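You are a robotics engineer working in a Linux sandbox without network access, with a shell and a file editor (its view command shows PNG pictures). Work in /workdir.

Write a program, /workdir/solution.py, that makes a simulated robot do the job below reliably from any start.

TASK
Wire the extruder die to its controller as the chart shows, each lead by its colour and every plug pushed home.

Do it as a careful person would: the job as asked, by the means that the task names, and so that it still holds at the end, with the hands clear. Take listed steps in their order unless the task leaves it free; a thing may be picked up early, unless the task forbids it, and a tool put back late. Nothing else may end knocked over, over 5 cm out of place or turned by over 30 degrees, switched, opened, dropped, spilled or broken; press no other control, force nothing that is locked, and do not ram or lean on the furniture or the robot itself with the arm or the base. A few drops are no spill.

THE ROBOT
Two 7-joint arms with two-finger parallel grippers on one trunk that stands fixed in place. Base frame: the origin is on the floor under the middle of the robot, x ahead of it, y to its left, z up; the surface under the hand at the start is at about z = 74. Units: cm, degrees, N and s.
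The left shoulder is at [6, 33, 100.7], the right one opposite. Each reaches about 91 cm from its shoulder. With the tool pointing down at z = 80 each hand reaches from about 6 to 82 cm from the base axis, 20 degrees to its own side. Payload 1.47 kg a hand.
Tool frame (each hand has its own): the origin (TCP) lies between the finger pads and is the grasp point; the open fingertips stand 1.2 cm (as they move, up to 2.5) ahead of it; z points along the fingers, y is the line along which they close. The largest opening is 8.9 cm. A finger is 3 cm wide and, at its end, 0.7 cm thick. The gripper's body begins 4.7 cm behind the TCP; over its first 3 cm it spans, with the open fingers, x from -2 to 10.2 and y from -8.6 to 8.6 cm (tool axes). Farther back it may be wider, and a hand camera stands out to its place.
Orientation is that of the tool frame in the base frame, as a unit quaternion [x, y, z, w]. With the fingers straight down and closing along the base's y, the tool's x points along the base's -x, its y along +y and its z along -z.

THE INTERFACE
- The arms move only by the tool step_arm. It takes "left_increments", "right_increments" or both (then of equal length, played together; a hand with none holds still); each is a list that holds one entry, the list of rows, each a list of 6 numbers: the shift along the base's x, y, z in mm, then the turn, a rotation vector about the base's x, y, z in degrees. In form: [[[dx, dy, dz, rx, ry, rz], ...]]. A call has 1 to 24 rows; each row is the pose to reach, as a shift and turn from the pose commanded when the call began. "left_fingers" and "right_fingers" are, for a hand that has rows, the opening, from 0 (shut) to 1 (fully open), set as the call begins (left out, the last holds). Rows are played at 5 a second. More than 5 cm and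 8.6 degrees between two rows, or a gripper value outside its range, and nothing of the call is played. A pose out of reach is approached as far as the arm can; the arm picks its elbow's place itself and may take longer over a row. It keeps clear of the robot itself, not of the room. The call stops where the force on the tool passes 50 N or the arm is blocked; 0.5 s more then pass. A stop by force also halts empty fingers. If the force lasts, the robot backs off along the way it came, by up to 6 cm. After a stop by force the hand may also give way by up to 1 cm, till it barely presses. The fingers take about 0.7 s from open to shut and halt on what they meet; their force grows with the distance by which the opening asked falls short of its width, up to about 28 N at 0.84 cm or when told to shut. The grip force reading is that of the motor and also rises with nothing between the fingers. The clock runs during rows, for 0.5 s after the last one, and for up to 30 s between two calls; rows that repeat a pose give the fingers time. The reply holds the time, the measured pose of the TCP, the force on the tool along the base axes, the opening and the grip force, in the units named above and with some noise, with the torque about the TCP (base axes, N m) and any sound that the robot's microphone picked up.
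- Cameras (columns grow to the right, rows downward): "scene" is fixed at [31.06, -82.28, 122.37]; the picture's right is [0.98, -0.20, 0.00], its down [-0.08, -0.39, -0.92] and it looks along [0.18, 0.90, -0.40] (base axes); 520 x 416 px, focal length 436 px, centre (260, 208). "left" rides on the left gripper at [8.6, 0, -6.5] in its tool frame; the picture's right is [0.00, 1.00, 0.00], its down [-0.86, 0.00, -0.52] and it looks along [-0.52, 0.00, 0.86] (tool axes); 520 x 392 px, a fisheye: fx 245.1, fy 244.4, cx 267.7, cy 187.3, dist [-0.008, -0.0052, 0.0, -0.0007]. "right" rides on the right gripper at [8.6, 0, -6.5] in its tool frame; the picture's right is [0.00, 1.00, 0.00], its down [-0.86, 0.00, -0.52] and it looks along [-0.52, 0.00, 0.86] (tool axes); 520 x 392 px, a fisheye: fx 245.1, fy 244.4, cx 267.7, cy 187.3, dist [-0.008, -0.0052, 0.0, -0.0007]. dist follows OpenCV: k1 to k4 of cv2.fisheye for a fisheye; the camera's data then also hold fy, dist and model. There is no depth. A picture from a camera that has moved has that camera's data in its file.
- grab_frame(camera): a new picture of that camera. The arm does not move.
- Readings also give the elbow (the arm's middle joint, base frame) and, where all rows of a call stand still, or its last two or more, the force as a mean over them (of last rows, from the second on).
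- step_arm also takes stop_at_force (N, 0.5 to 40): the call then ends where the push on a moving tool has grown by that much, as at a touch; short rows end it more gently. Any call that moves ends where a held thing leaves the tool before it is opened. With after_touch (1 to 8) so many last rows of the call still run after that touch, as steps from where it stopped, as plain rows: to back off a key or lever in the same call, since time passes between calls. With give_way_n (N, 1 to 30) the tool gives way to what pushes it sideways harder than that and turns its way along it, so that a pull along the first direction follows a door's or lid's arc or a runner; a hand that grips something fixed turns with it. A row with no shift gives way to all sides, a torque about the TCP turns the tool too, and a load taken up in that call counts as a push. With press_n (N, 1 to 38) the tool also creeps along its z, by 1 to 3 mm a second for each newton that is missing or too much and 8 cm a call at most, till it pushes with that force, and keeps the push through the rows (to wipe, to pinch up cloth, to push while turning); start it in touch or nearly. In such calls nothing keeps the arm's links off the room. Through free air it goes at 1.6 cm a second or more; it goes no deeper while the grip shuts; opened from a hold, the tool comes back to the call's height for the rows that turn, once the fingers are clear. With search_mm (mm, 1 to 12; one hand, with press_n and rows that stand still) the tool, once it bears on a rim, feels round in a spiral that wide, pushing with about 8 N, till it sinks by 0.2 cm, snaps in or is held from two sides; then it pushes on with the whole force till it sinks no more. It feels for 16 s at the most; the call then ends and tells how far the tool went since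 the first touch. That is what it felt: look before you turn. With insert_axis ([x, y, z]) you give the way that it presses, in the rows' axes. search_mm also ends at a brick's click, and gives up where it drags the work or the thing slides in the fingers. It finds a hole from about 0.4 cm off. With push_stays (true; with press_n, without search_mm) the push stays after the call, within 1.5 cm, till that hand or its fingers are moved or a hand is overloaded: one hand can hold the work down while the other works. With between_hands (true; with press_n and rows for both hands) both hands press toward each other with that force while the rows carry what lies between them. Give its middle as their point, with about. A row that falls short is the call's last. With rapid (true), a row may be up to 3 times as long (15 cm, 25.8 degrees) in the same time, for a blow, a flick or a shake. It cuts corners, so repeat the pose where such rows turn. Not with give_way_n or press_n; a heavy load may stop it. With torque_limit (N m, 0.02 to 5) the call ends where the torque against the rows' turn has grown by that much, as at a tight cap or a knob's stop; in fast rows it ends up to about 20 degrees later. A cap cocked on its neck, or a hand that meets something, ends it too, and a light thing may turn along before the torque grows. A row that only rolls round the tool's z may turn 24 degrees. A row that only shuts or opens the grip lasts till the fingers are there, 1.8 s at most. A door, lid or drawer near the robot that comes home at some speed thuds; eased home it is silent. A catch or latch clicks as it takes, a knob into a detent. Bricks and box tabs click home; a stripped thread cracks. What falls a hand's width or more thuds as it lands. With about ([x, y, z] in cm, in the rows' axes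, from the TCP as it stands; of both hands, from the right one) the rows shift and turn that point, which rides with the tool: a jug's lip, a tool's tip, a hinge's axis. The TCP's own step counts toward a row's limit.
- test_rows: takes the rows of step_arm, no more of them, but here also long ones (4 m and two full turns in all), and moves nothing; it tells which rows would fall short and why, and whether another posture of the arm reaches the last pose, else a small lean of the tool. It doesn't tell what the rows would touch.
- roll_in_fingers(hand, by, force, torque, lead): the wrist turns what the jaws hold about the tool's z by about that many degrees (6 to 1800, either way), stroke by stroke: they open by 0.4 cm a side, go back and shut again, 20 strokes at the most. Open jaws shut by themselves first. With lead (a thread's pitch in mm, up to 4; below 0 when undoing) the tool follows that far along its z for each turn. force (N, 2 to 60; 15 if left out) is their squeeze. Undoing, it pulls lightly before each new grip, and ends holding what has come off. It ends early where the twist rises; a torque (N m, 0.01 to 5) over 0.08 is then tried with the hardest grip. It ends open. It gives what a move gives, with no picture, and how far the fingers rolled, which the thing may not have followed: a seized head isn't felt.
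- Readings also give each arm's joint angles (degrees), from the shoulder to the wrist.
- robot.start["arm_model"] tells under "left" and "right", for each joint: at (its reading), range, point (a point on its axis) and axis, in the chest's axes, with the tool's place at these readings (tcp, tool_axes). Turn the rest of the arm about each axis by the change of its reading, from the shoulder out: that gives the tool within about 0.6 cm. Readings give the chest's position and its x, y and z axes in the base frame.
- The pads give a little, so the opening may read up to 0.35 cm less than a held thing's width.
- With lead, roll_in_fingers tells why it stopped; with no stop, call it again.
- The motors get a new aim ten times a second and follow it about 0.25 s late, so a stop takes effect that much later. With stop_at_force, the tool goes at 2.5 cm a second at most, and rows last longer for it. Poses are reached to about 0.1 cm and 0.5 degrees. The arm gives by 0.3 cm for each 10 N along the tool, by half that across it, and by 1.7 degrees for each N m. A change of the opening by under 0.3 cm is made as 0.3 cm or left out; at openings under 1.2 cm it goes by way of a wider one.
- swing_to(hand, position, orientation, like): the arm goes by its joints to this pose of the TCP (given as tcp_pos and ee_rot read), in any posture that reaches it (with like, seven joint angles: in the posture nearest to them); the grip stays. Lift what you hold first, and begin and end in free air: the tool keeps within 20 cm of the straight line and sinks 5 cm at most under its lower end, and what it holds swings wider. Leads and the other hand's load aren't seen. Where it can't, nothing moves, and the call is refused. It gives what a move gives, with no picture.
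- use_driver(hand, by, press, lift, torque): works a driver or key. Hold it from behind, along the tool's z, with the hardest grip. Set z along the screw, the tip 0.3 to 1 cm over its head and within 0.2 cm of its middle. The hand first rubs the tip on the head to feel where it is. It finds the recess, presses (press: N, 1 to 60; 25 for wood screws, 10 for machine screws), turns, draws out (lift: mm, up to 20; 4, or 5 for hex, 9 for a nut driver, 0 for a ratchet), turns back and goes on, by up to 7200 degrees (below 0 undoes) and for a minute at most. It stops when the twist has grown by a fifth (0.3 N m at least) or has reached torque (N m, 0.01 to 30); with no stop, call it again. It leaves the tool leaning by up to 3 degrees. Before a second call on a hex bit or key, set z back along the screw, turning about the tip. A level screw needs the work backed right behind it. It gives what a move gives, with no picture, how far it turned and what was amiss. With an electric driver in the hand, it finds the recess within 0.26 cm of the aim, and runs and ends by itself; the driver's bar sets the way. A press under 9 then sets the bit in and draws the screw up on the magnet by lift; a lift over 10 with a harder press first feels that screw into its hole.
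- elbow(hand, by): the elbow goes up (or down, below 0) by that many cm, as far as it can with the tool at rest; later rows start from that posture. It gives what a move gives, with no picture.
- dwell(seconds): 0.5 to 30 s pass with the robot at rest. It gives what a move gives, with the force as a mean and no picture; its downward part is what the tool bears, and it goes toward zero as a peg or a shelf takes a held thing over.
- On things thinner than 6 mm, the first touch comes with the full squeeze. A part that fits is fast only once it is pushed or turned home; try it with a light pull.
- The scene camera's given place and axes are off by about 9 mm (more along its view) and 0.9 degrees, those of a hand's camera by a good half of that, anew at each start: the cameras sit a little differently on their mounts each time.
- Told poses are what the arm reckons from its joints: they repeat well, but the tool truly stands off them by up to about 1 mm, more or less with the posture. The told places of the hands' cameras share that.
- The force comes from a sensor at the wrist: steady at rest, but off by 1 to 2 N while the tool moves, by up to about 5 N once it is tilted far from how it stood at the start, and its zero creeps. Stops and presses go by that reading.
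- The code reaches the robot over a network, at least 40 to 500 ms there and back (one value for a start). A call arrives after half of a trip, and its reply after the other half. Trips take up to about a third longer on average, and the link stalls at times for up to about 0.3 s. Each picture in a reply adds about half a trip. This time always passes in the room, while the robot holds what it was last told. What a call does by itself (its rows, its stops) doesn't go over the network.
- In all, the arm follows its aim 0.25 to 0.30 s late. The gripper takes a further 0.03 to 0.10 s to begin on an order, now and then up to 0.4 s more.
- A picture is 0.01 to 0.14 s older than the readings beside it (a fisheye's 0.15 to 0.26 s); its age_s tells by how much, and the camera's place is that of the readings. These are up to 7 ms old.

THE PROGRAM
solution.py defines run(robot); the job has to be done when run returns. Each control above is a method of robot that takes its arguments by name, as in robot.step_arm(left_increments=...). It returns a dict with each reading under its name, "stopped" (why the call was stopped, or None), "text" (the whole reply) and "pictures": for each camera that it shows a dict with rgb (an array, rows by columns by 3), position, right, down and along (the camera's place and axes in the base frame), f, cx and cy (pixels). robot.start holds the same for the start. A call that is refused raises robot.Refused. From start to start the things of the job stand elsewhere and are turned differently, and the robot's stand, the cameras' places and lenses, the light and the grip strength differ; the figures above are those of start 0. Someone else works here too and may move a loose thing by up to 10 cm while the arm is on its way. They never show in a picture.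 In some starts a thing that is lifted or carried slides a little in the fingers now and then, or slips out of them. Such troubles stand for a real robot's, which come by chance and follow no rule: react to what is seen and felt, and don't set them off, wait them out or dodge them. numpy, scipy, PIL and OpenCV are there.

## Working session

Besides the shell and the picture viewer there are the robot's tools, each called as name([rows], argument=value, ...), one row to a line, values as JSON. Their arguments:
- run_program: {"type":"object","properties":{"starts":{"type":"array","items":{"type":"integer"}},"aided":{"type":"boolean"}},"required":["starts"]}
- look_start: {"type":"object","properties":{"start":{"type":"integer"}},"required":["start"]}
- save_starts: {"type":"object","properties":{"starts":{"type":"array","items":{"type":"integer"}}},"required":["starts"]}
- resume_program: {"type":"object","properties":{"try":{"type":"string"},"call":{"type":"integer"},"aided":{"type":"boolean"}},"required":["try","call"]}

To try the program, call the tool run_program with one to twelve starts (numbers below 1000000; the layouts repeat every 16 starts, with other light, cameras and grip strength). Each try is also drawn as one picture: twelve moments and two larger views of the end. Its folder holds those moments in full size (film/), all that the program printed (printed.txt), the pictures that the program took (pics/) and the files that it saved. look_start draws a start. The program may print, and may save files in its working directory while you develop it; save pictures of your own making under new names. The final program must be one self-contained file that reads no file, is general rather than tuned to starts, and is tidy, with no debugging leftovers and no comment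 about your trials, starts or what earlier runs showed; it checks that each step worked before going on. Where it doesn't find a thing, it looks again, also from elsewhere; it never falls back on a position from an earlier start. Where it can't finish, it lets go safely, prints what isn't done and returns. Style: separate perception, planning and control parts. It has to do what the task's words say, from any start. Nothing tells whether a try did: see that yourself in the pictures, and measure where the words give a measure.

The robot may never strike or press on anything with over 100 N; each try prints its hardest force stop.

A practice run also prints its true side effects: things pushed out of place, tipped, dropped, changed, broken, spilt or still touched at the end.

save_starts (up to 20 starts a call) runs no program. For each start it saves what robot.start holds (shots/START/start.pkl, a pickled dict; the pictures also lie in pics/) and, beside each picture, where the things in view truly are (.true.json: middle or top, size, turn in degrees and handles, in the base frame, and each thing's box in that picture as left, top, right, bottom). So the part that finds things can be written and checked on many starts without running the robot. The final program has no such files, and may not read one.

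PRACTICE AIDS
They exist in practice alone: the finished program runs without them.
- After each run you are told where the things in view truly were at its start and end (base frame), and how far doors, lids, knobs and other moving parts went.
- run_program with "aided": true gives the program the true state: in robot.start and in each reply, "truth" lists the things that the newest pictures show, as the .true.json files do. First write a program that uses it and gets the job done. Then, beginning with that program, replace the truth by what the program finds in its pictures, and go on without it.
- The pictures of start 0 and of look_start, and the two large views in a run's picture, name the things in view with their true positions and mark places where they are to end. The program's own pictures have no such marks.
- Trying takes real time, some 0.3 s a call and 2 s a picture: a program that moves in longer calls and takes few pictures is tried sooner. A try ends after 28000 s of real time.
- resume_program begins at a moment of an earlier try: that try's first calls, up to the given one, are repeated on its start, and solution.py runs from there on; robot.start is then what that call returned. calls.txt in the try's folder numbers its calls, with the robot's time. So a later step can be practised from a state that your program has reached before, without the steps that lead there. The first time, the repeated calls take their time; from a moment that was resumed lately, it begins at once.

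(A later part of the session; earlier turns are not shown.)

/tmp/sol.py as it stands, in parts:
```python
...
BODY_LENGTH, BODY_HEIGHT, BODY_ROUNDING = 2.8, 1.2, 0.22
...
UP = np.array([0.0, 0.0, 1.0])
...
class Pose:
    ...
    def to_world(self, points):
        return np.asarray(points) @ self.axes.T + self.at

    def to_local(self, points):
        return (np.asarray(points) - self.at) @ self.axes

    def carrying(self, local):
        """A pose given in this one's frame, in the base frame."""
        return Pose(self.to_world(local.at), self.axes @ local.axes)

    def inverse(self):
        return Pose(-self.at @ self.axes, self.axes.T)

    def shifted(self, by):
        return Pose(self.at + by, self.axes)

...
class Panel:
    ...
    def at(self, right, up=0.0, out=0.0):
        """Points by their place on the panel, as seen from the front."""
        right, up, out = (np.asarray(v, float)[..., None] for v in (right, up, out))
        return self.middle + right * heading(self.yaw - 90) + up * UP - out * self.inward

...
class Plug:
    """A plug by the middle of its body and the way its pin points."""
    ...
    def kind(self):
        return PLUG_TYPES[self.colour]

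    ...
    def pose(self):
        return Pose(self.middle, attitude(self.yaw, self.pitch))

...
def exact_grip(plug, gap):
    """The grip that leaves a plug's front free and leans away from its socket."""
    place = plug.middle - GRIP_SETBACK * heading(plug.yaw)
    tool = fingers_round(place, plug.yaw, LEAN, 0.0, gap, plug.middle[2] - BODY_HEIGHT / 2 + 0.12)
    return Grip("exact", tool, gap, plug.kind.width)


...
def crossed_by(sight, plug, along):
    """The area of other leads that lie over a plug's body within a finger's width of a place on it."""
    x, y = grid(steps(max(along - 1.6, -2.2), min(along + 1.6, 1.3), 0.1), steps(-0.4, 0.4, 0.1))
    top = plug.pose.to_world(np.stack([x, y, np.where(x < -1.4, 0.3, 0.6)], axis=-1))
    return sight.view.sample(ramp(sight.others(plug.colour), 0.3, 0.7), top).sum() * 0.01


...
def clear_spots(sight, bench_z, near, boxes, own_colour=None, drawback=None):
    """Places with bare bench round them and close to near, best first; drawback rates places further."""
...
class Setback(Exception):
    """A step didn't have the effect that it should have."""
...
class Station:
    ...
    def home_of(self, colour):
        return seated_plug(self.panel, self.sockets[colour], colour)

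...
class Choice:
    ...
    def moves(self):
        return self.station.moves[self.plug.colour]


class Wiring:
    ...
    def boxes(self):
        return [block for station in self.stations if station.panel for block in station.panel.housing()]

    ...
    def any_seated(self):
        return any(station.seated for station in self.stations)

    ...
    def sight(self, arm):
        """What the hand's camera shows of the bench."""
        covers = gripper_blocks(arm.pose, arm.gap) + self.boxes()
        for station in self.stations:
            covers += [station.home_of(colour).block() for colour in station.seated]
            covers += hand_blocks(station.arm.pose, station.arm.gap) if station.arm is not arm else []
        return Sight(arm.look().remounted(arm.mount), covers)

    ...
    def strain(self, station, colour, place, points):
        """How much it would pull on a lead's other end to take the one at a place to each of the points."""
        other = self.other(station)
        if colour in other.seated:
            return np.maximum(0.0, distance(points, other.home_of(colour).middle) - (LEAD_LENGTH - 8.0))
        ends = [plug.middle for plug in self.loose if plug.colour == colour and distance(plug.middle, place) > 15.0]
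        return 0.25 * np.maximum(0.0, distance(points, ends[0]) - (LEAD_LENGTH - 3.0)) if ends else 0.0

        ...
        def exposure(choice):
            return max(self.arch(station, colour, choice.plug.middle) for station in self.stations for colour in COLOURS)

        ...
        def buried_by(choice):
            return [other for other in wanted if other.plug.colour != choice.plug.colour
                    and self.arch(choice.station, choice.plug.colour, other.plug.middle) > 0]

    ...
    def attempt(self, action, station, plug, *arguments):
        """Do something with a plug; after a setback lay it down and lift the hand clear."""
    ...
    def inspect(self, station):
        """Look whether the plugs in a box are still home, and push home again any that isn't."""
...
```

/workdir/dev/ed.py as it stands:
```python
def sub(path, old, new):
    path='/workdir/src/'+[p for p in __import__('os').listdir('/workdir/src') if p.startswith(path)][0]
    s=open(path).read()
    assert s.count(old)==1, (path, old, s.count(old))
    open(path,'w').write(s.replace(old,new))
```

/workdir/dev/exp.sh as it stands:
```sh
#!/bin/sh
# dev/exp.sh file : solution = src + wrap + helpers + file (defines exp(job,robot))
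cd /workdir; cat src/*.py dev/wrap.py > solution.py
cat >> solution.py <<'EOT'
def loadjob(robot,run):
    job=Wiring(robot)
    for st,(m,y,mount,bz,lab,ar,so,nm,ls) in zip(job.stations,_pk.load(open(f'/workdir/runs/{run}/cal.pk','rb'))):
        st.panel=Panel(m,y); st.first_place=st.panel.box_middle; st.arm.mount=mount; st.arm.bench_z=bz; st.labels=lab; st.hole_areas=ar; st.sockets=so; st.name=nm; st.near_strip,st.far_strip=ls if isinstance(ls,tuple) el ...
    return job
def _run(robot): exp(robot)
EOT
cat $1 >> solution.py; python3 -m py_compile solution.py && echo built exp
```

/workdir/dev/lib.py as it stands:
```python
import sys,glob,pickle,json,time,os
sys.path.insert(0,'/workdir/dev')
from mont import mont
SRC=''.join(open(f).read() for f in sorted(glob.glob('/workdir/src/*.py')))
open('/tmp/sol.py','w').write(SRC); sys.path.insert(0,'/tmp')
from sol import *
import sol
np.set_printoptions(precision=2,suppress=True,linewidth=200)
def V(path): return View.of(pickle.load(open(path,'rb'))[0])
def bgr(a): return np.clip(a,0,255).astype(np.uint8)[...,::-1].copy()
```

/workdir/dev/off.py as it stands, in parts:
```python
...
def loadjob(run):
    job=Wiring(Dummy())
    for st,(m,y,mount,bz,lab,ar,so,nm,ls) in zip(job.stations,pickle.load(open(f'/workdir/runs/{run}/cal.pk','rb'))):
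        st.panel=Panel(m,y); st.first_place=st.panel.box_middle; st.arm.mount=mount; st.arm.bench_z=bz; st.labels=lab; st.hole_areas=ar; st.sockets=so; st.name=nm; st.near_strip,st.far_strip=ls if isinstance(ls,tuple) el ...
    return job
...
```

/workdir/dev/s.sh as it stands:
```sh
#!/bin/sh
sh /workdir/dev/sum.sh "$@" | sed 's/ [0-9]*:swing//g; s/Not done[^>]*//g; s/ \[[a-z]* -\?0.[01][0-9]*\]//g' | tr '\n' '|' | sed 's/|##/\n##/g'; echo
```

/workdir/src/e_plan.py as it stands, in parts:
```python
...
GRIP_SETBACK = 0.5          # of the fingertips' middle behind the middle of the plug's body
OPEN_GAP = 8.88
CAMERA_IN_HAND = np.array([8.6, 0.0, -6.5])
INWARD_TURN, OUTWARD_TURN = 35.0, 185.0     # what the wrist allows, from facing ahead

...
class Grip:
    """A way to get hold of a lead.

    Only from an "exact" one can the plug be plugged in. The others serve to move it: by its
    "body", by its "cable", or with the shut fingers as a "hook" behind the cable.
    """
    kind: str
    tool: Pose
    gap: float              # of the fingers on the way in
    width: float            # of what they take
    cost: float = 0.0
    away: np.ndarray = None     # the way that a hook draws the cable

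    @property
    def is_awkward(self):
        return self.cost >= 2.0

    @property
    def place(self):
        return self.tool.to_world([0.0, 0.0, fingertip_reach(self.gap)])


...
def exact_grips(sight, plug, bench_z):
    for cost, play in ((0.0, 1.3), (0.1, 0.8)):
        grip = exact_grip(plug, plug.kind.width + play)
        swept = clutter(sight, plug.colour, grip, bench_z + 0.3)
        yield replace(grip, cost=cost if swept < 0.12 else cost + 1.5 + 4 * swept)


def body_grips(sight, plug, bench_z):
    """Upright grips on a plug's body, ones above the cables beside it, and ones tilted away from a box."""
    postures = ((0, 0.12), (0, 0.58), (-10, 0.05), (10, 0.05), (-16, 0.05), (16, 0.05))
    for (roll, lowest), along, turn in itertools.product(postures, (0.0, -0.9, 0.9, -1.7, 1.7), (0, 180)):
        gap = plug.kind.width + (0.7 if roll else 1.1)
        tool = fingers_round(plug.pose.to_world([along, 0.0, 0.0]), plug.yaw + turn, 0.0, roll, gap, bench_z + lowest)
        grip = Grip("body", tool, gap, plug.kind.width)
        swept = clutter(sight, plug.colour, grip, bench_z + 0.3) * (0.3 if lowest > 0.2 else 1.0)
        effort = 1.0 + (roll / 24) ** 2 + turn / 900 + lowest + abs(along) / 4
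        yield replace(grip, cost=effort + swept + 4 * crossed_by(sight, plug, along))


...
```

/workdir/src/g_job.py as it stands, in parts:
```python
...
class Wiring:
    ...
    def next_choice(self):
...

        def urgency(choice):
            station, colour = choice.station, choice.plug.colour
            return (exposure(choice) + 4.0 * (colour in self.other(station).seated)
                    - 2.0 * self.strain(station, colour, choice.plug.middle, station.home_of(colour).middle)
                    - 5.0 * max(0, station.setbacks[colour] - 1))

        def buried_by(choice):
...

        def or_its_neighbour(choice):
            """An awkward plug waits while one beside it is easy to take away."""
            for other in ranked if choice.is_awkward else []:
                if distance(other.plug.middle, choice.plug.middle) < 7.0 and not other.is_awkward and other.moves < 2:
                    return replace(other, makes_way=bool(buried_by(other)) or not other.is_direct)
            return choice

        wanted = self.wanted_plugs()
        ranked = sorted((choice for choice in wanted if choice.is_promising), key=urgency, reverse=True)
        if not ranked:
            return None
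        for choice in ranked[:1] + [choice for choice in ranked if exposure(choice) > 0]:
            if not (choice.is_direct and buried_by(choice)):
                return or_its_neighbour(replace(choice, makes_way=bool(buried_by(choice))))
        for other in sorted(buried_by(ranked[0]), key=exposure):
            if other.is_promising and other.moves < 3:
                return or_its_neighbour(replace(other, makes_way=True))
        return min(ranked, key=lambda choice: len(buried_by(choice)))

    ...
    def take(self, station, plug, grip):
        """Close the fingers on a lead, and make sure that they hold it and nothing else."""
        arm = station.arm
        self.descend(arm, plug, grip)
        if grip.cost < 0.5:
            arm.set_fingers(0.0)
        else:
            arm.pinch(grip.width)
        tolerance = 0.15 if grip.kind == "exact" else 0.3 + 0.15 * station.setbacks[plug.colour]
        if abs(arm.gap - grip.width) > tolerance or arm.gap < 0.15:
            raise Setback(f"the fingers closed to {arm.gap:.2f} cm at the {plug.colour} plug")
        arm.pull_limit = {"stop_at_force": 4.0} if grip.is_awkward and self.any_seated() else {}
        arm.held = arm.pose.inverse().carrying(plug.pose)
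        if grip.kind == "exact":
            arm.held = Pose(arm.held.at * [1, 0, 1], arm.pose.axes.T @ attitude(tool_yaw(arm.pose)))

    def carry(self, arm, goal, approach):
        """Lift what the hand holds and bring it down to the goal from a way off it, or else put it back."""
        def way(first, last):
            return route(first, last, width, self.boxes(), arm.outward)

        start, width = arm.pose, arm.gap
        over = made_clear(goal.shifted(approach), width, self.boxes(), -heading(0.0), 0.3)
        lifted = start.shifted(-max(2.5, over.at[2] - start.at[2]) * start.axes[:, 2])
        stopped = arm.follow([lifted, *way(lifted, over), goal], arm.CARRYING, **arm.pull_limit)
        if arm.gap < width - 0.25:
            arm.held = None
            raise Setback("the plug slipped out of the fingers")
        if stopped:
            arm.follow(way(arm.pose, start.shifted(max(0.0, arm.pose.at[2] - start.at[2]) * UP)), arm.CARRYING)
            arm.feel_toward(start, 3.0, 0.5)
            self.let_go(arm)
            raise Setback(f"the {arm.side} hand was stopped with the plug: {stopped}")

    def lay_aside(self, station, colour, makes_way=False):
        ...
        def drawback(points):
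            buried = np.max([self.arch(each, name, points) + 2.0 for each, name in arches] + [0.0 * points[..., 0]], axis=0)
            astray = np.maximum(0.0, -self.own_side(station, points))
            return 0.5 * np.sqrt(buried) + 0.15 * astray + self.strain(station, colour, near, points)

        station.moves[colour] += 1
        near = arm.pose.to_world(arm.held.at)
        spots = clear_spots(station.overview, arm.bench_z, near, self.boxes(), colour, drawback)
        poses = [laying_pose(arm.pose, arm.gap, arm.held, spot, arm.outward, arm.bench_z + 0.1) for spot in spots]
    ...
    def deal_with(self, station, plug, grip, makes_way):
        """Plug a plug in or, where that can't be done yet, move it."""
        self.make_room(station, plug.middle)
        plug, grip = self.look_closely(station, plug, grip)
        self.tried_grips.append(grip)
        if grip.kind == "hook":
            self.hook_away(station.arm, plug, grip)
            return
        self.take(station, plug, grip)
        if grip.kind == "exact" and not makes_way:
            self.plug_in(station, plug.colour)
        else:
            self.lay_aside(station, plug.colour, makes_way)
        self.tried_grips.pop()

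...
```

run_program(starts=[157,112,113,118,120,122])

```text
start 157: the program ran to its end; ended at 1324 s after 599 calls; force stops 0; side effects: none; picture: runs/030_start157/film.png
truly, at the start (base frame, cm): yellow lead middle [38.8, 8.4, 74.2]; yellow plug middle [36.7, 34.6, 74.6], turned 5.0 degrees; yellow plug middle [40.9, -17.9, 74.6], turned -175.0 degrees; red lead middle [51.3, -0.3, 74.4]; red plug middle [46.7, 25.2, 74.6], turned 13.0 degrees; red plug middle [57.9, -25.3, 74.6], turned -158.0 degrees; blue lead middle [56.2, 20.1, 74.3]; blue plug middle [55.2, 46.1, 74.6], turned 3.0 degrees; blue plug middle [57.5, -5.9, 75.0], turned -175.0 degrees; green lead middle [51.9, 2.4, 74.2]; green plug middle [53.3, 28.7, 74.6], turned -3.0 degrees; green plug middle [49.7, -23.7, 74.6], turned 178.0 degrees; black lead middle [57.1, 0.3, 74.2]; black plug middle [60.4, 26.0, 74.6], turned -7.0 degrees; black plug middle [53.6, -25.2, 74.6], turned -180.0 degrees
truly, at the end (base frame, cm): yellow lead middle [50.8, 7.5, 75.2]; yellow plug middle [63.8, 23.8, 78.9], turned -97.0 degrees; yellow plug middle [54.6, -16.3, 74.6], turned -144.0 degrees; red lead middle [53.1, 18.1, 76.0]; red plug middle [65.0, 35.7, 78.9], turned -96.0 degrees; red plug middle [40.2, 4.5, 74.9], turned 157.0 degrees; blue lead middle [51.1, 6.0, 75.7]; blue plug middle [63.1, 19.9, 78.9], turned -97.0 degrees; blue plug middle [48.7, -17.4, 74.6], turned -154.0 degrees; green lead middle [54.9, 12.6, 76.0]; green plug middle [64.8, 31.7, 78.9], turned -96.0 degrees; green plug middle [63.7, -7.6, 78.9], turned -102.0 degrees; black lead middle [52.2, 10.0, 75.8]; black plug middle [64.1, 27.8, 78.9], turned -96.0 degrees; black plug middle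 [42.0, -4.5, 75.2], turned -75.0 degrees; heater controller middle [72.0, -5.2, 81.2], turned -101.0 degrees
Not done: the red lead isn't plugged into the controller on 
Not done: the black lead isn't plugged into the controller o
Not done: the yellow lead isn't plugged into the controller 
Not done: the blue lead isn't plugged into the controller on

start 112: the program ran to its end; ended at 579 s after 237 calls; force stops 0; side effects: none; picture: runs/030_start112/film.png
truly, at the start (base frame, cm): yellow lead middle [31.9, 10.9, 74.3]; yellow plug middle [30.3, 37.2, 74.6], turned 3.0 degrees; yellow plug middle [33.2, -15.4, 74.6], turned -179.0 degrees; red lead middle [32.9, 0.4, 74.4]; red plug middle [28.3, 26.3, 74.6], turned 7.0 degrees; red plug middle [34.7, -25.4, 74.6], turned -173.0 degrees; blue lead middle [32.3, -6.1, 74.2]; blue plug middle [27.7, 19.0, 74.6], turned 4.0 degrees; blue plug middle [38.6, -31.1, 74.6], turned -168.0 degrees; green lead middle [49.8, 12.0, 74.2]; green plug middle [48.0, 38.3, 74.6], turned 4.0 degrees; green plug middle [51.8, -14.2, 74.6], turned -176.0 degrees; black lead middle [38.8, -2.4, 74.2]; black plug middle [35.0, 23.4, 74.6], turned 9.0 degrees; black plug middle [42.8, -28.2, 74.6], turned -171.0 degrees; heater controller middle [62.8, -11.9, 81.2], turned -96.0 degrees
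truly, at the end (base frame, cm): yellow lead middle [42.5, 3.0, 76.1]; yellow plug middle [54.2, 16.9, 78.9], turned -85.0 degrees; yellow plug middle [55.2, -11.2, 78.9], turned -96.0 degrees; red lead middle [43.5, 11.2, 76.4]; red plug middle [52.9, 28.9, 78.9], turned -85.0 degrees; red plug middle [55.3, -7.2, 78.9], turned -96.0 degrees; blue lead middle [43.1, -3.0, 76.2]; blue plug middle [54.3, 12.9, 78.9], turned -85.0 degrees; blue plug middle [54.1, -19.1, 78.9], turned -96.0 degrees; green lead middle [45.6, 4.6, 76.0]; green plug middle [53.5, 24.9, 78.9], turned -84.0 degrees; green plug middle [54.8, -15.1, 78.9], turned -96.0 degrees; black lead middle [43.0, 10.1, 76.2]; black plug middle [53.6, 20.9, 78.9], turned -85.0 degrees; black plug middle [55.7, -3.2, 78.9], turned -95.0 degrees; heater controller middle [62.8, -11.9, 81.2], turned -96.0 degrees

start 113: the program ran to its end; ended at 620 s after 294 calls; force stops 0; side effects: none; picture: runs/030_start113/film.png
truly, at the start (base frame, cm): yellow lead middle [28.1, 1.8, 74.2]; yellow plug middle [31.4, 27.7, 74.6], turned -4.0 degrees; yellow plug middle [24.6, -24.4, 74.6], turned 172.0 degrees; red lead middle [30.4, 1.7, 74.3]; red plug middle [27.4, 27.4, 74.6], turned -1.0 degrees; red plug middle [31.9, -24.1, 74.6], turned -178.0 degrees; blue lead middle [43.5, 6.4, 74.2]; blue plug middle [39.5, 32.2, 74.6], turned 9.0 degrees; blue plug middle [47.5, -19.3, 74.6], turned -171.0 degrees; green lead middle [49.6, 1.9, 74.3]; green plug middle [46.5, 27.6, 74.6], turned 3.0 degrees; green plug middle [55.3, -23.7, 74.6], turned -171.0 degrees; black lead middle [49.8, 12.8, 74.3]; black plug middle [48.4, 38.7, 74.6], turned 5.0 degrees; black plug middle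 [54.2, -11.8, 74.6], turned -148.0 degrees; extruder die middle [60.3, 23.8, 85.7], turned -86.0 degrees
truly, at the end (base frame, cm): yellow lead middle [42.3, 8.5, 76.3]; yellow plug middle [52.9, 19.3, 78.9], turned -86.0 degrees; yellow plug middle [57.2, -4.5, 78.9], turned -95.0 degrees; red lead middle [43.8, 12.6, 76.7]; red plug middle [51.7, 31.3, 78.8], turned -86.0 degrees; red plug middle [57.3, -0.5, 78.9], turned -96.0 degrees; blue lead middle [42.7, 1.6, 76.0]; blue plug middle [52.9, 15.3, 78.9], turned -86.0 degrees; blue plug middle [56.1, -12.5, 78.9], turned -95.0 degrees; green lead middle [44.5, 8.8, 76.0]; green plug middle [52.4, 27.3, 78.9], turned -86.0 degrees; green plug middle [56.8, -8.5, 78.9], turned -95.0 degrees; black lead middle [42.7, 13.5, 76.2]; black plug middle [52.4, 23.3, 78.9], turned -87.0 degrees; black plug middle [57.7, 3.4, 78.8], turned -95.0 degrees; heater controller middle [64.8, -5.3, 81.2], turned -95.0 degrees

start 118: the program ran to its end; ended at 561 s after 284 calls; force stops 0; side effects: none; picture: runs/030_start118/film.png
truly, at the start (base frame, cm): yellow lead middle [29.5, -6.3, 74.2]; yellow plug middle [29.7, 20.0, 74.6], turned -1.0 degrees; yellow plug middle [29.2, -32.6, 74.6], turned 179.0 degrees; red lead middle [33.5, 2.6, 74.2]; red plug middle [29.6, 28.4, 74.6], turned 9.0 degrees; red plug middle [37.5, -23.1, 74.6], turned -171.0 degrees; blue lead middle [43.6, 9.3, 74.2]; blue plug middle [45.0, 35.3, 74.6], turned -3.0 degrees; blue plug middle [42.3, -16.7, 74.6], turned 177.0 degrees; green lead middle [48.7, 12.1, 74.4]; green plug middle [50.7, 38.3, 74.6], turned -5.0 degrees; green plug middle [47.4, -14.3, 74.6], turned 177.0 degrees; black lead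 middle [47.4, -2.7, 74.3]; black plug middle [51.2, 22.6, 74.6], turned -15.0 degrees; black plug middle [45.7, -28.5, 74.6], turned 177.0 degrees; extruder die middle [60.8, 23.3, 85.7], turned -85.0 degrees
truly, at the end (base frame, cm): yellow lead middle [41.4, 5.4, 76.4]; yellow plug middle [53.4, 18.7, 78.9], turned -85.0 degrees; yellow plug middle [54.0, -9.2, 78.9], turned -99.0 degrees; red lead middle [42.8, 12.2, 76.2]; red plug middle [52.2, 30.6, 78.9], turned -85.0 degrees; red plug middle [54.4, -5.2, 78.8], turned -99.0 degrees; blue lead middle [42.7, 1.2, 75.9]; blue plug middle [53.5, 14.7, 78.9], turned -86.0 degrees; blue plug middle [52.4, -16.9, 78.9], turned -102.0 degrees; green lead middle [44.8, 5.3, 76.5]; green plug middle [52.7, 26.6, 78.9], turned -84.0 degrees; green plug middle [53.4, -13.2, 78.9], turned -99.0 degrees; black lead middle [44.0, 9.1, 76.1]; black plug middle [52.8, 22.6, 78.9], turned -84.0 degrees; black plug middle [55.1, -1.3, 78.9], turned -99.0 degrees; heater controller middle [61.6, -10.5, 81.2], turned -99.0 degrees

start 120: the program ran to its end; ended at 526 s after 240 calls; force stops 0; side effects: none; picture: runs/030_start120/film.png
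truly, at the start (base frame, cm): yellow lead middle [33.7, 8.4, 74.2]; yellow plug middle [34.5, 34.7, 74.6], turned -2.0 degrees; yellow plug middle [32.9, -17.9, 74.6], turned 178.0 degrees; red lead middle [38.7, 0.9, 74.3]; red plug middle [33.8, 26.5, 74.6], turned 11.0 degrees; red plug middle [43.6, -24.7, 74.6], turned -169.0 degrees; blue lead middle [45.5, 15.2, 74.2]; blue plug middle [45.6, 41.2, 74.6], turned 0.0 degrees; blue plug middle [45.4, -10.9, 74.6], turned 180.0 degrees; green lead middle [55.0, 18.3, 74.3]; green plug middle [58.1, 43.9, 74.6], turned -8.0 degrees; green plug middle [51.6, -7.2, 74.6], turned 175.0 degrees; black lead middle [54.7, 6.3, 74.2]; black plug middle [54.4, 31.5, 74.6], turned -9.0 degrees; black plug middle [54.8, -18.9, 74.6], turned -180.0 degrees; heater controller middle [68.2, -3.1, 81.2], turned -79.0 degrees
truly, at the end (base frame, cm): yellow lead middle [49.8, 9.0, 76.6]; yellow plug middle [60.9, 23.8, 78.9], turned -93.0 degrees; yellow plug middle [60.7, -4.5, 78.9], turned -79.0 degrees; red lead middle [50.8, 17.0, 77.1]; red plug middle [61.3, 35.8, 79.0], turned -93.0 degrees; red plug middle [59.7, -0.7, 78.9], turned -79.0 degrees; blue lead middle [50.5, 3.3, 76.0]; blue plug middle [60.4, 19.8, 78.9], turned -92.0 degrees; blue plug middle [61.9, -12.5, 78.9], turned -79.0 degrees; green lead middle [53.8, 11.2, 76.0]; green plug middle [61.3, 31.7, 78.9], turned -93.0 degrees; green plug middle [61.4, -8.4, 78.9], turned -80.0 degrees; black lead middle [48.4, 15.5, 75.8]; black plug middle [60.9, 27.8, 78.9], turned -94.0 degrees; black plug middle [58.9, 3.3, 78.9], turned -79.0 degrees; heater controller middle [68.3, -3.1, 81.2], turned -79.0 degrees

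start 122: the program ran to its end; ended at 654 s after 278 calls; force stops 0; side effects: none; picture: runs/030_start122/film.png
truly, at the start (base frame, cm): yellow lead middle [48.4, 12.0, 74.2]; yellow plug middle [48.7, 38.3, 74.6], turned -1.0 degrees; yellow plug middle [48.1, -14.3, 74.6], turned 179.0 degrees; red lead middle [44.5, 6.4, 74.2]; red plug middle [45.4, 32.4, 74.6], turned -2.0 degrees; red plug middle [43.5, -19.7, 74.6], turned 178.0 degrees; blue lead middle [59.7, 23.1, 74.3]; blue plug middle [61.2, 48.9, 74.6], turned -4.0 degrees; blue plug middle [61.2, -2.7, 74.6], turned -169.0 degrees; green lead middle [57.9, 5.2, 74.3]; green plug middle [62.7, 29.9, 74.6], turned -21.0 degrees; green plug middle [54.8, -20.1, 74.6], turned 171.0 degrees; black lead middle [64.6, 5.3, 74.2]; black plug middle [66.6, 31.3, 74.6], turned -4.0 degrees; black plug middle [62.8, -20.7, 74.6], turned 176.0 degrees
truly, at the end (base frame, cm): yellow lead middle [58.6, 11.5, 76.3]; yellow plug middle [72.6, 27.7, 78.9], turned -74.0 degrees; yellow plug middle [68.0, -0.1, 78.9], turned -87.0 degrees; red lead middle [58.0, 20.7, 76.3]; red plug middle [69.2, 39.2, 78.9], turned -74.0 degrees; red plug middle [67.6, 3.9, 78.9], turned -87.0 degrees; blue lead middle [60.2, 8.9, 76.5]; blue plug middle [73.4, 23.8, 78.9], turned -75.0 degrees; blue plug middle [68.2, -8.0, 78.9], turned -88.0 degrees; green lead middle [59.9, 15.0, 76.2]; green plug middle [70.4, 35.4, 78.9], turned -74.0 degrees; green plug middle [68.2, -4.0, 78.9], turned -88.0 degrees; black lead middle [59.3, 15.4, 76.0]; black plug middle [71.3, 31.5, 78.9], turned -74.0 degrees; black plug middle [67.4, 7.9, 78.9], turned -86.0 degrees; heater controller middle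 [75.7, 0.3, 81.2], turned -87.0 degrees
```

```bash
cd /workdir; sh dev/s.sh 030_start157 030_start112 030_start113 030_start118 030_start120 030_start122; grep -- '--- OUT' runs/030_start118/log.txt | tr '\n' ' '; grep -B4 -- '--- PUSH controller blue' runs/030_start118/log.txt | cut -c1-200
```

```text
## 030_start157|28:swing|59 d bla 60,26 y83 WAY body(c1.49 r-16) lay43,22|73 c blu 57,-5 y-78 body(c1.45 r0) lay48,-2|89 d gre 53,28 y86 body(c1.96 r0) lay51,26|104 c blu 48,-3 y-92 OK |120 d blu 54,35 y85 OK 0.22,0.11,0.03|135 d gre 51,26 y85 OK |150 c gre 51,-14 y-93 body(c1.24 r-10) lay49,-9|165 c gre 49,-9 y-93 OK |181 d red 47,25 y106 OK |197 c red 56,-8 y-83 body(c2.47 r0) <201 something is under the fingers at the red plug.>|207 c red 57,-8 y-73 body(c2.60 r10) lay42,11|225 c red 41,11 y-124 <231 the fingers closed to 1.77 cm at the red plug.>|239 c red 41,11 y-124 <248 the fingers closed to 1.77 cm at the red plug.>|256 d bla 43,23 y122 (nosink) OK |273 c bla 54,-18 y-92 (nosink) OK |291 c red 42,11 y-123 <297 the fingers closed to 1.77 cm at the red plug.>|305 c yel 41,-18 y-85 OK |322 d yel 37,33 y91 OK 0.24,0.07,0.01|337 c red 45,13 y-124 body(c2.58 r0) lay40,12|355 c red 40,12 y-119 <364 the fingers closed to 1.77 cm at the red plug.>|372 c red 41,12 y-119 body(c2.32 r0) lay39,7|390 c red 40,7 y-103 <396 the fingers closed to 1.73 cm at the red plug.> 434:heard: pop lay54,-16 445:heard: pop lay40,1 456:heard: pop lay52,-9 467:heard: pop lay57,-22 <471 ANEW> 477:heard: thud|485 c bla 45,-5 y104 body(c1.32 r0) lay40,-6|502 c gre 52,-8 y-45 OK |523 c bla 44,-5 y-169 body(c1.72 r0) lay40,-6|539 c bla 43,-5 y-155 body(c2.32 r0) lay40,-6|555 c red 42,3 y-105 <560 the fingers closed to 1.77 cm at the red plug.>|567 c red 42,3 y-104 body(c1.12 r0) lay39,5|585 c bla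 43,-4 y-161 body(c2.92 r0) lay40,-6 <599 > <599 > <599 > <599 >|END real 2770 s, clock 1324, calls 599, pics 123
## 030_start112|6:swing|60 c gre 52,-14 y-85 hook(c2.64 r0)|69 c gre 46,-13 y-94 OK |84 d gre 47,31 y81 OK |100 d bla 35,23 y98 OK |116 c bla 42,-25 y-85 OK |132 c red 35,-25 y-83 OK |148 d red 28,26 y96 OK |164 c yel 33,-15 y-89 OK |180 d yel 31,32 y103 OK 0.25,-0.03,0.02|196 c blu 39,-31 y-78 OK |212 d blu 27,20 y90 OK  TRACK0.94,-0.15,0.03,-1.5|END real 1135 s, clock 578, calls 237, pics 56
## 030_start113|28:swing|59 d gre 46,27 y93 OK |74 c bla 54,-12 y-60 hook(c3.19 r0)|84 c bla 49,-11 y-67 body(c1.92 r0) lay41,-10|100 c bla 41,-11 y-83 OK |119 c gre 52,-17 y-66 body(c1.25 r10) lay43,-15|134 c gre 43,-15 y-67 OK |152 d blu 39,32 y98 OK |171 c blu 48,-20 y-69 OK |187 d bla 49,40 y93 body(c1.12 r0) lay47,45|202 d bla 47,44 y91 OK |221 d yel 31,28 y87 OK |236 c yel 25,-21 y-103 OK |254 c red 32,-24 y-103 OK |271 d red 27,27 y105 OK  TRACK0.93,-0.27,0.07,-0.9|END real 1256 s, clock 620, calls 294, pics 65
## 030_start118|28:swing|58 d bla 51,23 y75 hook(c3.04 r-36)|67 d bla 47,23 y85 body(c1.96 r0) lay39,20|82 c gre 47,-14 y-92 body(c1.80 r10) lay39,-10|96 d bla 39,21 y97 OK |111 c bla 46,-24 y-84 OK |127 c gre 38,-11 y-84 OK |143 d gre 49,33 y74 body(c1.92 r-16) lay37,28|157 d gre 37,28 y72 OK  <172 Trying NOTINPLACE die>|179 c blu 42,-17 y-94 OK |194 d blu 45,29 y83 OK |210 c red 38,-23 y-81 OK |227 d red 29,34 y101 OK |243 d yel 30,20 y89 OK |259 c yel 30,-25 y-101 OK |END real 1173 s, clock 561, calls 284, pics 68
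## 030_start120|28:swing|59 d bla 55,32 y82 body(c1.95 r0) lay52,30|75 c gre 52,-7 y-97 OK |91 d bla 52,30 y82 OK |106 d gre 56,35 y78 OK |121 c bla 55,-17 y-82 OK |137 c blu 46,-11 y-91 (nosink) OK |153 d blu 44,30 y85 OK |169 d yel 35,35 y89 OK |184 c yel 33,-16 y-99 OK |200 d red 35,25 y119 OK |216 c red 44,-9 y-91 (nosink) OK |END real 1179 s, clock 526, calls 240, pics 56
## 030_start122|29:swing|60 d bla 67,31 y86 WAY body(c1.22 r-10) lay54,27|74 c blu 61,-3 y-79 body(c1.36 r0) lay56,1|90 d gre 63,31 y71 OK |105 d bla 53,29 y110 OK |120 c blu 56,-2 y-98 WAY body(c2.62 r0) lay52,-0|137 c gre 57,-12 y-95 OK |154 c bla 62,-16 y-84 (nosink) OK |170 d yel 49,38 y89 OK |185 c blu 52,-1 y-100 (nosink) OK |201 d blu 60,37 y84 OK  <215 Trying NOTINPLACE die>|222 c yel 48,-14 y-90 OK |238 d red 46,32 y88 OK |253 c red 45,-5 y-105 OK |END real 1286 s, clock 654, calls 278, pics 65|
--- OUT black 0.01 --- OUT blue -0.06 --- OUT green 0.01 --- OUT red -0.0 --- OUT yellow -0.04 --- OUT black -0.03 --- OUT blue 0.07 --- OUT green 0.05 --- OUT red 0.12 --- OUT yellow -0.01 185 t342 r n18  [ 48.36 -16.3   81.19] y-9 l14.0 F-1,0,0 g 1.6 J68,10,-44,142,-3,19,-143
186 t344 r n8 stop=5 [ 50.36 -16.7   81.24] y-9 l14.0 F-0,0,0 g 1.6 J64,13,-41,139,2,20,-148
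187 t358 r n3 pres=9 sear=5 [ 51.43 -16.92  81.24] y-9 l13.3 F-1,1,0 g 1.6 J59,14,-37,136,4,21,-151 the right tool went since the first touc heard: snap it sank and bears again, or is held from
188 t359 r n2  [ 51.43 -16.92  81.24] y-9 l13.4 F-1,1,0 g 1.6 J59,14,-37,136,3,21,-151
--- PUSH controller blue True off [-0.12 -0.1   0.02] turn [-0.2   0.61  0.2 ]
```

```bash
cd /workdir; grep -B1 -- '--- CLOSE red' runs/030_start157/log.txt | grep -v '^--$' | cut -c1-130 | paste - - | cut -c1-150; grep -B1 -- '--- CLOSE red' runs/028_start141/log.txt | grep -v '^--$' | paste - - | cut -c1-150
```

```text
183 PIC v183l	--- CLOSE red [46.78 25.25 74.63] y106 p0 exact gap2.6 w1.30 c0.00 y106 roll0 [47.08 24.2  76.93] 
199 PIC v199r	--- CLOSE red [56.62 -9.08 74.62] y-80 p-0 body gap2.4 w1.30 c2.47 y-80 roll0 [56.46 -8.19 77.09] 
209 PIC v209r	--- CLOSE red [57.29 -9.18 74.62] y-75 p-0 body gap2.0 w1.30 c2.60 y-75 roll10 [56.47 -7.64 76.83] 
228 PIC v228r	--- CLOSE red [41.02 11.2  74.62] y-123 p0 exact gap2.6 w1.30 c0.00 y-123 roll0 [41.62 12.13 76.91] 
242 PIC v242r	--- CLOSE red [41.13 11.2  74.62] y-122 p0 exact gap2.6 w1.30 c1.50 y-122 roll0 [41.72 12.13 76.91] 
294 PIC v294r	--- CLOSE red [41.88 10.29 74.62] y-123 p0 exact gap2.6 w1.30 c0.00 y-123 roll0 [42.48 11.21 76.91] 
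340 PIC v340r	--- CLOSE red [45.61 13.39 74.62] y-123 p0 body gap2.4 w1.30 c2.58 y-123 roll0 [45.61 13.39 77.09] 
358 PIC v358r	--- CLOSE red [40.56 11.71 74.62] y-118 p0 exact gap2.6 w1.30 c1.50 y-118 roll0 [41.08 12.68 76.91] 
375 PIC v375r	--- CLOSE red [40.64 11.68 74.62] y-118 p0 body gap2.4 w1.30 c2.32 y-118 roll0 [40.64 11.68 76.63] 
393 PIC v393r	--- CLOSE red [39.71  6.84 74.62] y-104 p0 exact gap2.6 w1.30 c0.00 y-104 roll0 [39.97  7.91 76.91] 
557 PIC v557r	--- CLOSE red [41.86  3.05 74.62] y-105 p0 exact gap2.6 w1.30 c0.00 y-105 roll0 [42.14  4.12 76.91] 
569 PIC v569r	--- CLOSE red [42.02  3.05 74.62] y-105 p0 body gap2.4 w1.30 c1.12 y-105 roll0 [42.02  3.05 76.63] 
144 PIC v144l	--- CLOSE red [46.7  25.27 74.64] y103 p0 exact gap2.6 w1.30 c0.00 y103 roll0 [46.94 24.19 76.93] 
217 PIC v217l	--- CLOSE red [40.26 20.05 74.64] y135 p0 exact gap2.1 w1.30 c0.10 y135 roll0 [41.04 19.28 76.94] 
278 PIC v278l	--- CLOSE red [39.51 19.42 74.64] y131 p0 body gap2.4 w1.30 c3.20 y131 roll0 [39.51 19.42 77.11] 
326 PIC v326l	--- CLOSE red [38.09 16.85 74.64] y141 p0 exact gap2.6 w1.30 c0.00 y141 roll0 [38.95 16.16 76.93] 
342 PIC v342r	--- CLOSE red [ 56.96 -13.88  74.64] y-90 p0 body gap2.0 w1.30 c1.42 y-90 roll10 [ 56.57 -13.88  76.85] 
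357 PIC v357r	--- CLOSE red [ 54.26 -16.34  74.64] y-90 p0 exact gap2.6 w1.30 c0.00 y-90 roll0 [ 54.26 -15.24  76.94] 
373 PIC v373l	--- CLOSE red [33.84 17.65 74.64] y170 p0 body gap2.4 w1.30 c2.92 y170 roll0 [33.84 17.65 76.65] 
392 PIC v392l	--- CLOSE red [35.43 14.37 74.64] y128 p0 exact gap2.6 w1.30 c0.00 y128 roll0 [36.11 13.5  76.93] 
405 PIC v405l	--- CLOSE red [35.46 14.39 74.64] y131 p0 exact gap2.6 w1.30 c1.50 y131 roll0 [36.18 13.56 76.93] 
421 PIC v421l	--- CLOSE red [35.42 14.44 74.64] y131 p0 exact gap2.6 w1.30 c3.00 y131 roll0 [36.14 13.6  76.93] 
437 PIC v437l	--- CLOSE red [35.44 14.46 74.64] y131 p0 body gap2.4 w1.30 c3.52 y131 roll0 [35.44 14.46 76.65] 
454 PIC v454l	--- CLOSE red [41.25 26.6  74.64] y68 p0 exact gap2.6 w1.30 c0.00 y68 roll0 [40.83 25.58 76.93] 
```

```bash
cd /workdir; cat > /tmp/c.py <<'EOT'
import cv2,numpy as np
ims=[]
for r,n in [('030_start157','v199r'),('030_start157','v228r'),('030_start157','v294r'),('030_start157','v358r'),('030_start157','v393r'),('030_start157','v557r'),('028_start141','v392l'),('028_start141','v454l')]:
    im=cv2.imread(f'runs/{r}/{n}.png'); c=im[187-110:187+20,268-65:268+65]
    ims.append(cv2.putText(cv2.resize(c,None,fx=3.4,fy=3.4,interpolation=cv2.INTER_CUBIC),n,(5,20),0,0.7,(255,255,255),2))
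cv2.imwrite('/tmp/m.png',np.vstack([np.hstack(ims[:4]),np.hstack(ims[4:])]))
EOT
python3 /tmp/c.py
```

```text
(no output)
```

View /tmp/m.png

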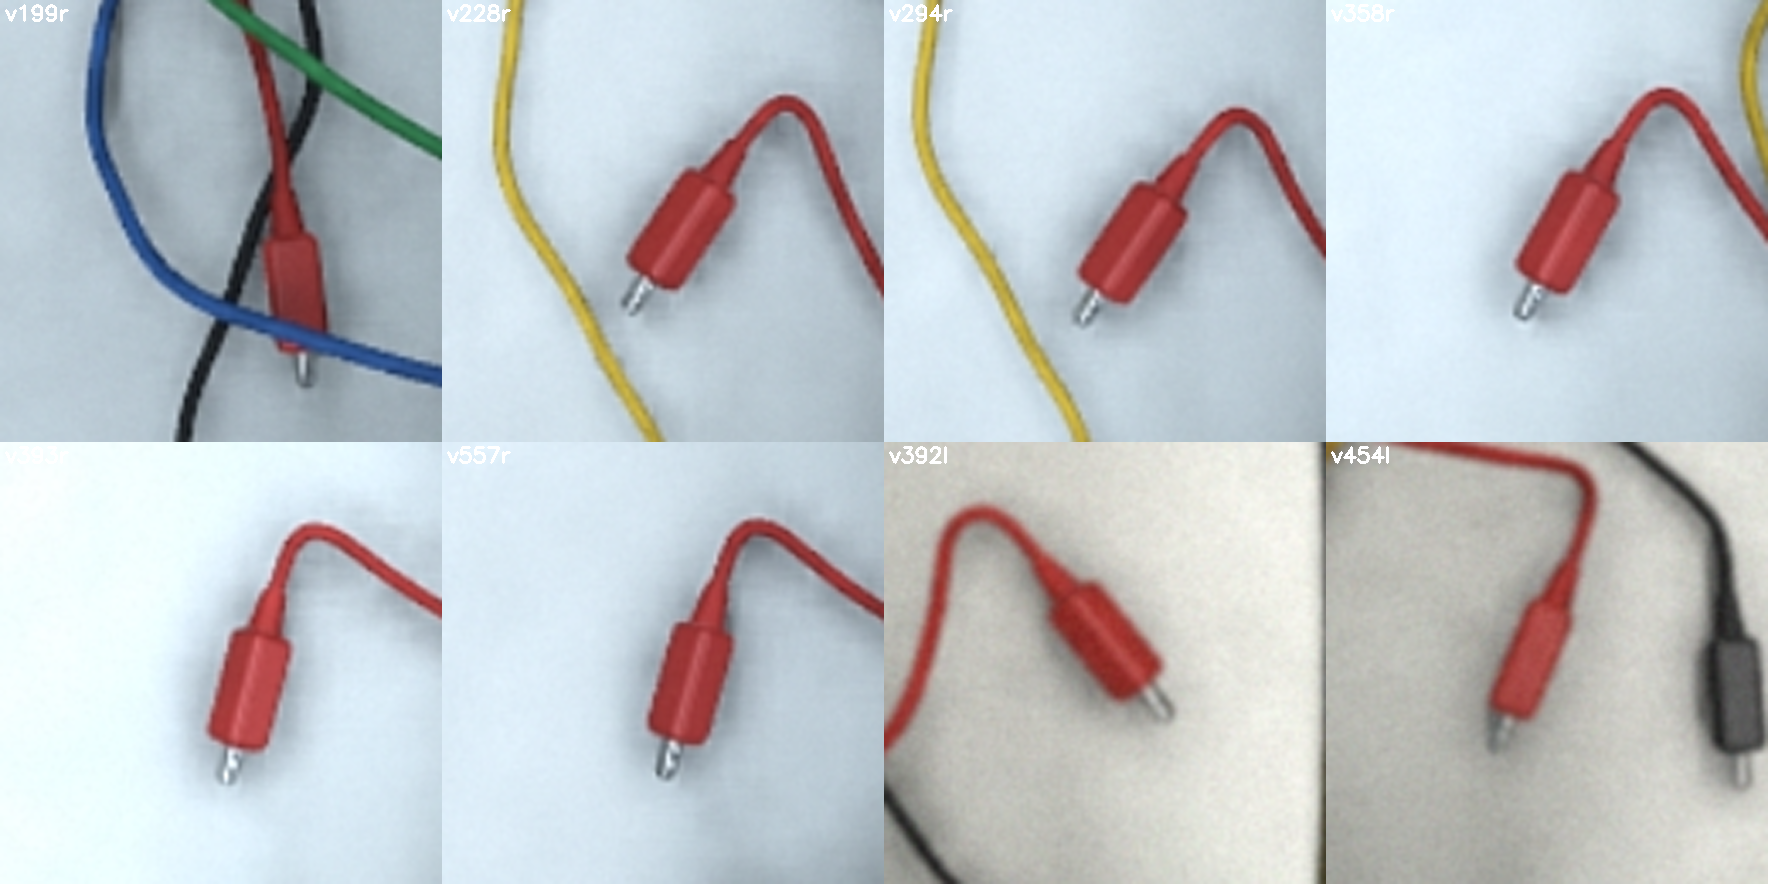

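```bash
cd /workdir; cat > /tmp/e5.py <<'EOT'
from ed import sub
sub('e','''    away: np.ndarray = None     # the way that a hook draws the cable

    @property
    def is_awkward(self):
        return self.cost >= 2.0
''','''    swept: float = 0.0      # the area of other leads between the fingers
    away: np.ndarray = None     # the way that a hook draws the cable

    @property
    def is_awkward(self):
        return self.cost >= 2.0

    @property
    def takes_body_alone(self):
        return self.kind in ("exact", "body") and self.swept < BARE

    def span(self):
        """The least and the most that the fingers may close to: a plug can also lie on its side or on an edge."""
        return (BODY_HEIGHT, np.hypot(self.width, BODY_HEIGHT)) if self.takes_body_alone else (self.width, self.width)
''')
sub('e','''OPEN_GAP = 8.88
''','''OPEN_GAP = 8.88
BARE = 0.12                 # an area of other leads that is as good as none
''')
sub('e','''cost=cost if swept < 0.12 else cost + 1.5 + 4 * swept)''','''cost=cost if swept < BARE else cost + 1.5 + 4 * swept, swept=swept)''')
sub('e','''cost=effort + swept + 4 * crossed_by(sight, plug, along))''','''cost=effort + swept + 4 * crossed_by(sight, plug, along), swept=swept)''')
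sub('g','''        tolerance = 0.15 if grip.kind == "exact" else 0.3 + 0.15 * station.setbacks[plug.colour]
        if abs(arm.gap - grip.width) > tolerance or arm.gap < 0.15:
            raise Setback(f"the fingers closed to {arm.gap:.2f} cm at the {plug.colour} plug")
        arm.pull_limit = {"stop_at_force": 4.0} if grip.is_awkward and self.any_seated() else {}
        arm.held = arm.pose.inverse().carrying(plug.pose)
''','''        tolerance = 0.15 if grip.kind == "exact" else 0.3 + 0.15 * station.setbacks[plug.colour]
        if abs(arm.gap - np.clip(arm.gap, *grip.span())) > tolerance or arm.gap < 0.15:
            raise Setback(f"the fingers closed to {arm.gap:.2f} cm at the {plug.colour} plug")
        arm.pull_limit = {"stop_at_force": 4.0} if grip.is_awkward and self.any_seated() else {}
        lies_on_edge = grip.takes_body_alone and arm.gap > grip.width + 0.15 and plug.middle[2] < arm.bench_z + 2.0
        arm.held = arm.pose.inverse().carrying(plug.pose.shifted(lies_on_edge * (arm.gap - BODY_HEIGHT) / 2 * UP))
''')
sub('g','''        if grip.kind == "exact" and not makes_way:
            self.plug_in''','''        fits_socket = not plug.kind.flat or abs(station.arm.gap - grip.width) < 0.15
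        if grip.kind == "exact" and fits_socket and not makes_way:
            self.plug_in''')
sub('g','''        if arm.gap < width - 0.25:''','''        if arm.gap < 0.6 * width:''')
sub('g','''            return 0.5 * np.sqrt(buried) + 0.15 * astray + self.strain(station, colour, near, points)

        station.moves[colour] += 1
        near = arm.pose.to_world(arm.held.at)
        spots = clear_spots(station.overview, arm.bench_z, near, self.boxes(), colour, drawback)''','''            backward = np.maximum(0.0, -plug.to_local(points)[..., 0] - 4.0) * (plug.at[2] < arm.bench_z + 2.0)
            return 0.5 * np.sqrt(buried) + 0.15 * (astray + backward) + self.strain(station, colour, plug.at, points)

        station.moves[colour] += 1
        plug = arm.pose.carrying(arm.held)
        spots = clear_spots(station.overview, arm.bench_z, plug.at, self.boxes(), colour, drawback)''')
sub('g','''        def urgency(choice):
            station, colour = choice.station, choice.plug.colour
            return (exposure(choice) + 4.0 * (colour in self.other(station).seated)
                    - 2.0 * self.strain(station, colour, choice.plug.middle, station.home_of(colour).middle)
                    - 5.0 * max(0, station.setbacks[colour] - 1))
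''','''        def drag(choice):
            station, plug = choice.station, choice.plug
            return self.strain(station, plug.colour, plug.middle, station.home_of(plug.colour).middle)

        def urgency(choice):
            station, colour = choice.station, choice.plug.colour
            return (exposure(choice) + 4.0 * (colour in self.other(station).seated) - 2.0 * drag(choice)
                    - 5.0 * max(0, station.setbacks[colour] - 1))
''')
sub('g','''        def or_its_neighbour(choice):
            """An awkward plug waits while one beside it is easy to take away."""
''','''        def or_its_far_end(choice):
            """An end that would drag the lead's other end along waits for that one."""
            for other in ranked:
                if other.plug.colour == choice.plug.colour and drag(other) < drag(choice) - 0.7:
                    return other if other.is_direct and not buried_by(other) else choice
            return choice

        def or_its_neighbour(choice):
            """An awkward plug waits while one beside it is easy to take away."""
''')
sub('g','''            if not (choice.is_direct and buried_by(choice)):
                return or_its_neighbour(replace(choice, makes_way=bool(buried_by(choice))))
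''','''            if not choice.is_direct:
                return or_its_neighbour(replace(choice, makes_way=bool(buried_by(choice))))
            if not buried_by(choice):
                return or_its_neighbour(or_its_far_end(choice))
''')
EOT
PYTHONPATH=dev python3 /tmp/e5.py; ls runs/030_start157/v1[78]*png | tr '\n' ' '; cd dev; python3 off.py 030_start157 v180l v181r blue,green blue,green 2>&1 | tail -12; cd ..; awk '/^22[0-9] /' runs/030_start157/log.txt | cut -c1-120
```

```text
runs/030_start157/v178l.png runs/030_start157/v181r.png runs/030_start157/v183l.png Traceback (most recent call last):
  File "/workdir/dev/off.py", line 26, in <module>
    overview(job,*sys.argv[1:4]); t=time.time()
    ~~~~~~~~^^^^^^^^^^^^^^^^^^^^
  File "/workdir/dev/off.py", line 18, in overview
    vs=[view(job,run,n) for n in (l,r)]
        ~~~~^^^^^^^^^^^
  File "/workdir/dev/off.py", line 11, in view
    R=f'/workdir/runs/{run}/'; p,t=pickle.load(open(R+n+'.pk','rb')); p['rgb']=cv2.imread(R+n+'.png')[...,::-1]
                                               ~~~~^^^^^^^^^^^^^^^^
FileNotFoundError: [Errno 2] No such file or directory: '/workdir/runs/030_start157/v180l.pk'
220 t487 r n4  [39.93  2.57 85.88] y-75 l0.0 F-0,0,0 g 2.36 J68,8,-20,130,-5,34,-53
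221 t488 l n4 fing=1 [ 56.45  36.39 107.08] y-0 l-13.1 F-0,-0,0 g 8.87 J128,-40,-99,73,-36,110,-160
222 PIC v222l
223 t492 r n11 fing=1 [ 56.6  -12.84 107.06] y0 l-12.9 F-0,0,0 g 8.87 J36,29,-26,61,15,105,-166
224 swing_to right None [36.0, 29.3, -26.0, 61.1, 15.2, 104.7, -166.3]
225 PIC v225r
226 t496 l n4  [ 56.42  45.26 107.03] y0 l-13.1 F-0,-0,0 g 8.87 J123,-42,-102,68,-39,112,-169
227 t500 r n13 fing=0.33 [41.07  5.44 85.37] y-90 l-20.0 F0,0,0 g 2.96 J63,12,-19,127,36,31,-74
228 PIC v228r
229 t503 r n10 fing=0.29 [41.82 12.48 78.46] y-123 l14.1 F-0,0,0 g 2.64 J70,47,-26,81,18,70,-16
```

```bash
cd /workdir/dev; python3 off.py 030_start157 v178l v181r blue,green blue,green 2>&1 | tail -12; cd ..; cat > dev/x_edge.py <<'EOT'
def exp(robot):
    job=loadjob(robot,'030_start157'); L,R=job.stations
    L.seated=['blue','green','red']; R.seated=['blue','green']
    for st in job.stations: st.overview=job.sight(st.arm)
    plug=Plug('red',np.array([41.0,11.2,74.62]),-123.0)
    job.attempt(job.deal_with,R,plug,exact_grip(plug,2.6),False)
    job.inspect(R)
EOT
sh dev/exp.sh dev/x_edge.py
```

```text
die red [46.82 25.03 74.64] y106 exact gap2.6 c0.00 y106 roll0 [46.96 24.55 74.52]
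die black [42.8  23.19 74.64] y117 exact gap2.6 c0.00 y117 roll0 [43.03 22.75 74.52]
die yellow [36.85 34.32 74.64] y95 exact gap2.6 c0.00 y95 roll0 [36.89 33.82 74.52]
controller red [ 58.15 -25.12  74.62] y-69 exact gap2.6 c0.00 y-69 roll0 [ 57.97 -24.65  74.5 ]
controller black [ 53.67 -25.36  74.62] y-95 exact gap2.6 c0.00 y-95 roll0 [ 53.71 -24.86  74.5 ]
controller yellow [ 41.05 -17.59  74.62] y-85 exact gap2.6 c0.00 y-85 roll0 [ 41.01 -17.09  74.5 ]
1.4s
-> controller red [ 58.15 -25.12  74.62] y-69 exact gap2.6 c0.00 y-69 roll0 [ 57.97 -24.65  74.5 ] False
built exp
```

resume_program(try="030_start157", call=223)

```text
start 157: the program ran to its end; ended at 548 s after 22 calls; force stops 0; side effects: none; picture: runs/031_start157/film.png
truly, at the start (base frame, cm): yellow lead middle [38.8, 8.4, 74.2]; yellow plug middle [36.7, 34.6, 74.6], turned 5.0 degrees; yellow plug middle [40.9, -17.9, 74.6], turned -175.0 degrees; red lead middle [51.3, -0.3, 74.4]; red plug middle [46.7, 25.2, 74.6], turned 13.0 degrees; red plug middle [57.9, -25.3, 74.6], turned -158.0 degrees; blue lead middle [56.2, 20.1, 74.3]; blue plug middle [55.2, 46.1, 74.6], turned 3.0 degrees; blue plug middle [57.5, -5.9, 75.0], turned -175.0 degrees; green lead middle [51.9, 2.4, 74.2]; green plug middle [53.3, 28.7, 74.6], turned -3.0 degrees; green plug middle [49.7, -23.7, 74.6], turned 178.0 degrees; black lead middle [57.1, 0.3, 74.2]; black plug middle [60.4, 26.0, 74.6], turned -7.0 degrees; black plug middle [53.6, -25.2, 74.6], turned -180.0 degrees
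truly, at the end (base frame, cm): yellow lead middle [38.8, 8.4, 74.2]; yellow plug middle [36.7, 34.6, 74.6], turned 5.0 degrees; yellow plug middle [40.9, -17.9, 74.6], turned -175.0 degrees; red lead middle [56.4, 18.1, 76.1]; red plug middle [65.0, 35.7, 78.9], turned -97.0 degrees; red plug middle [64.9, 0.2, 79.0], turned -100.0 degrees; blue lead middle [54.7, 7.3, 76.2]; blue plug middle [63.1, 19.9, 78.9], turned -97.0 degrees; blue plug middle [62.6, -11.3, 78.9], turned -103.0 degrees; green lead middle [55.9, 12.6, 75.8]; green plug middle [64.8, 31.7, 78.9], turned -96.0 degrees; green plug middle [63.7, -7.6, 78.9], turned -102.0 degrees; black lead middle [53.9, -0.4, 74.4]; black plug middle [43.5, 22.0, 74.6], turned 42.0 degrees; black plug middle [53.5, -25.5, 74.6], turned 171.0 degrees; heater controller middle [72.0, -5.2, 81.2], turned -101.0 degrees
```

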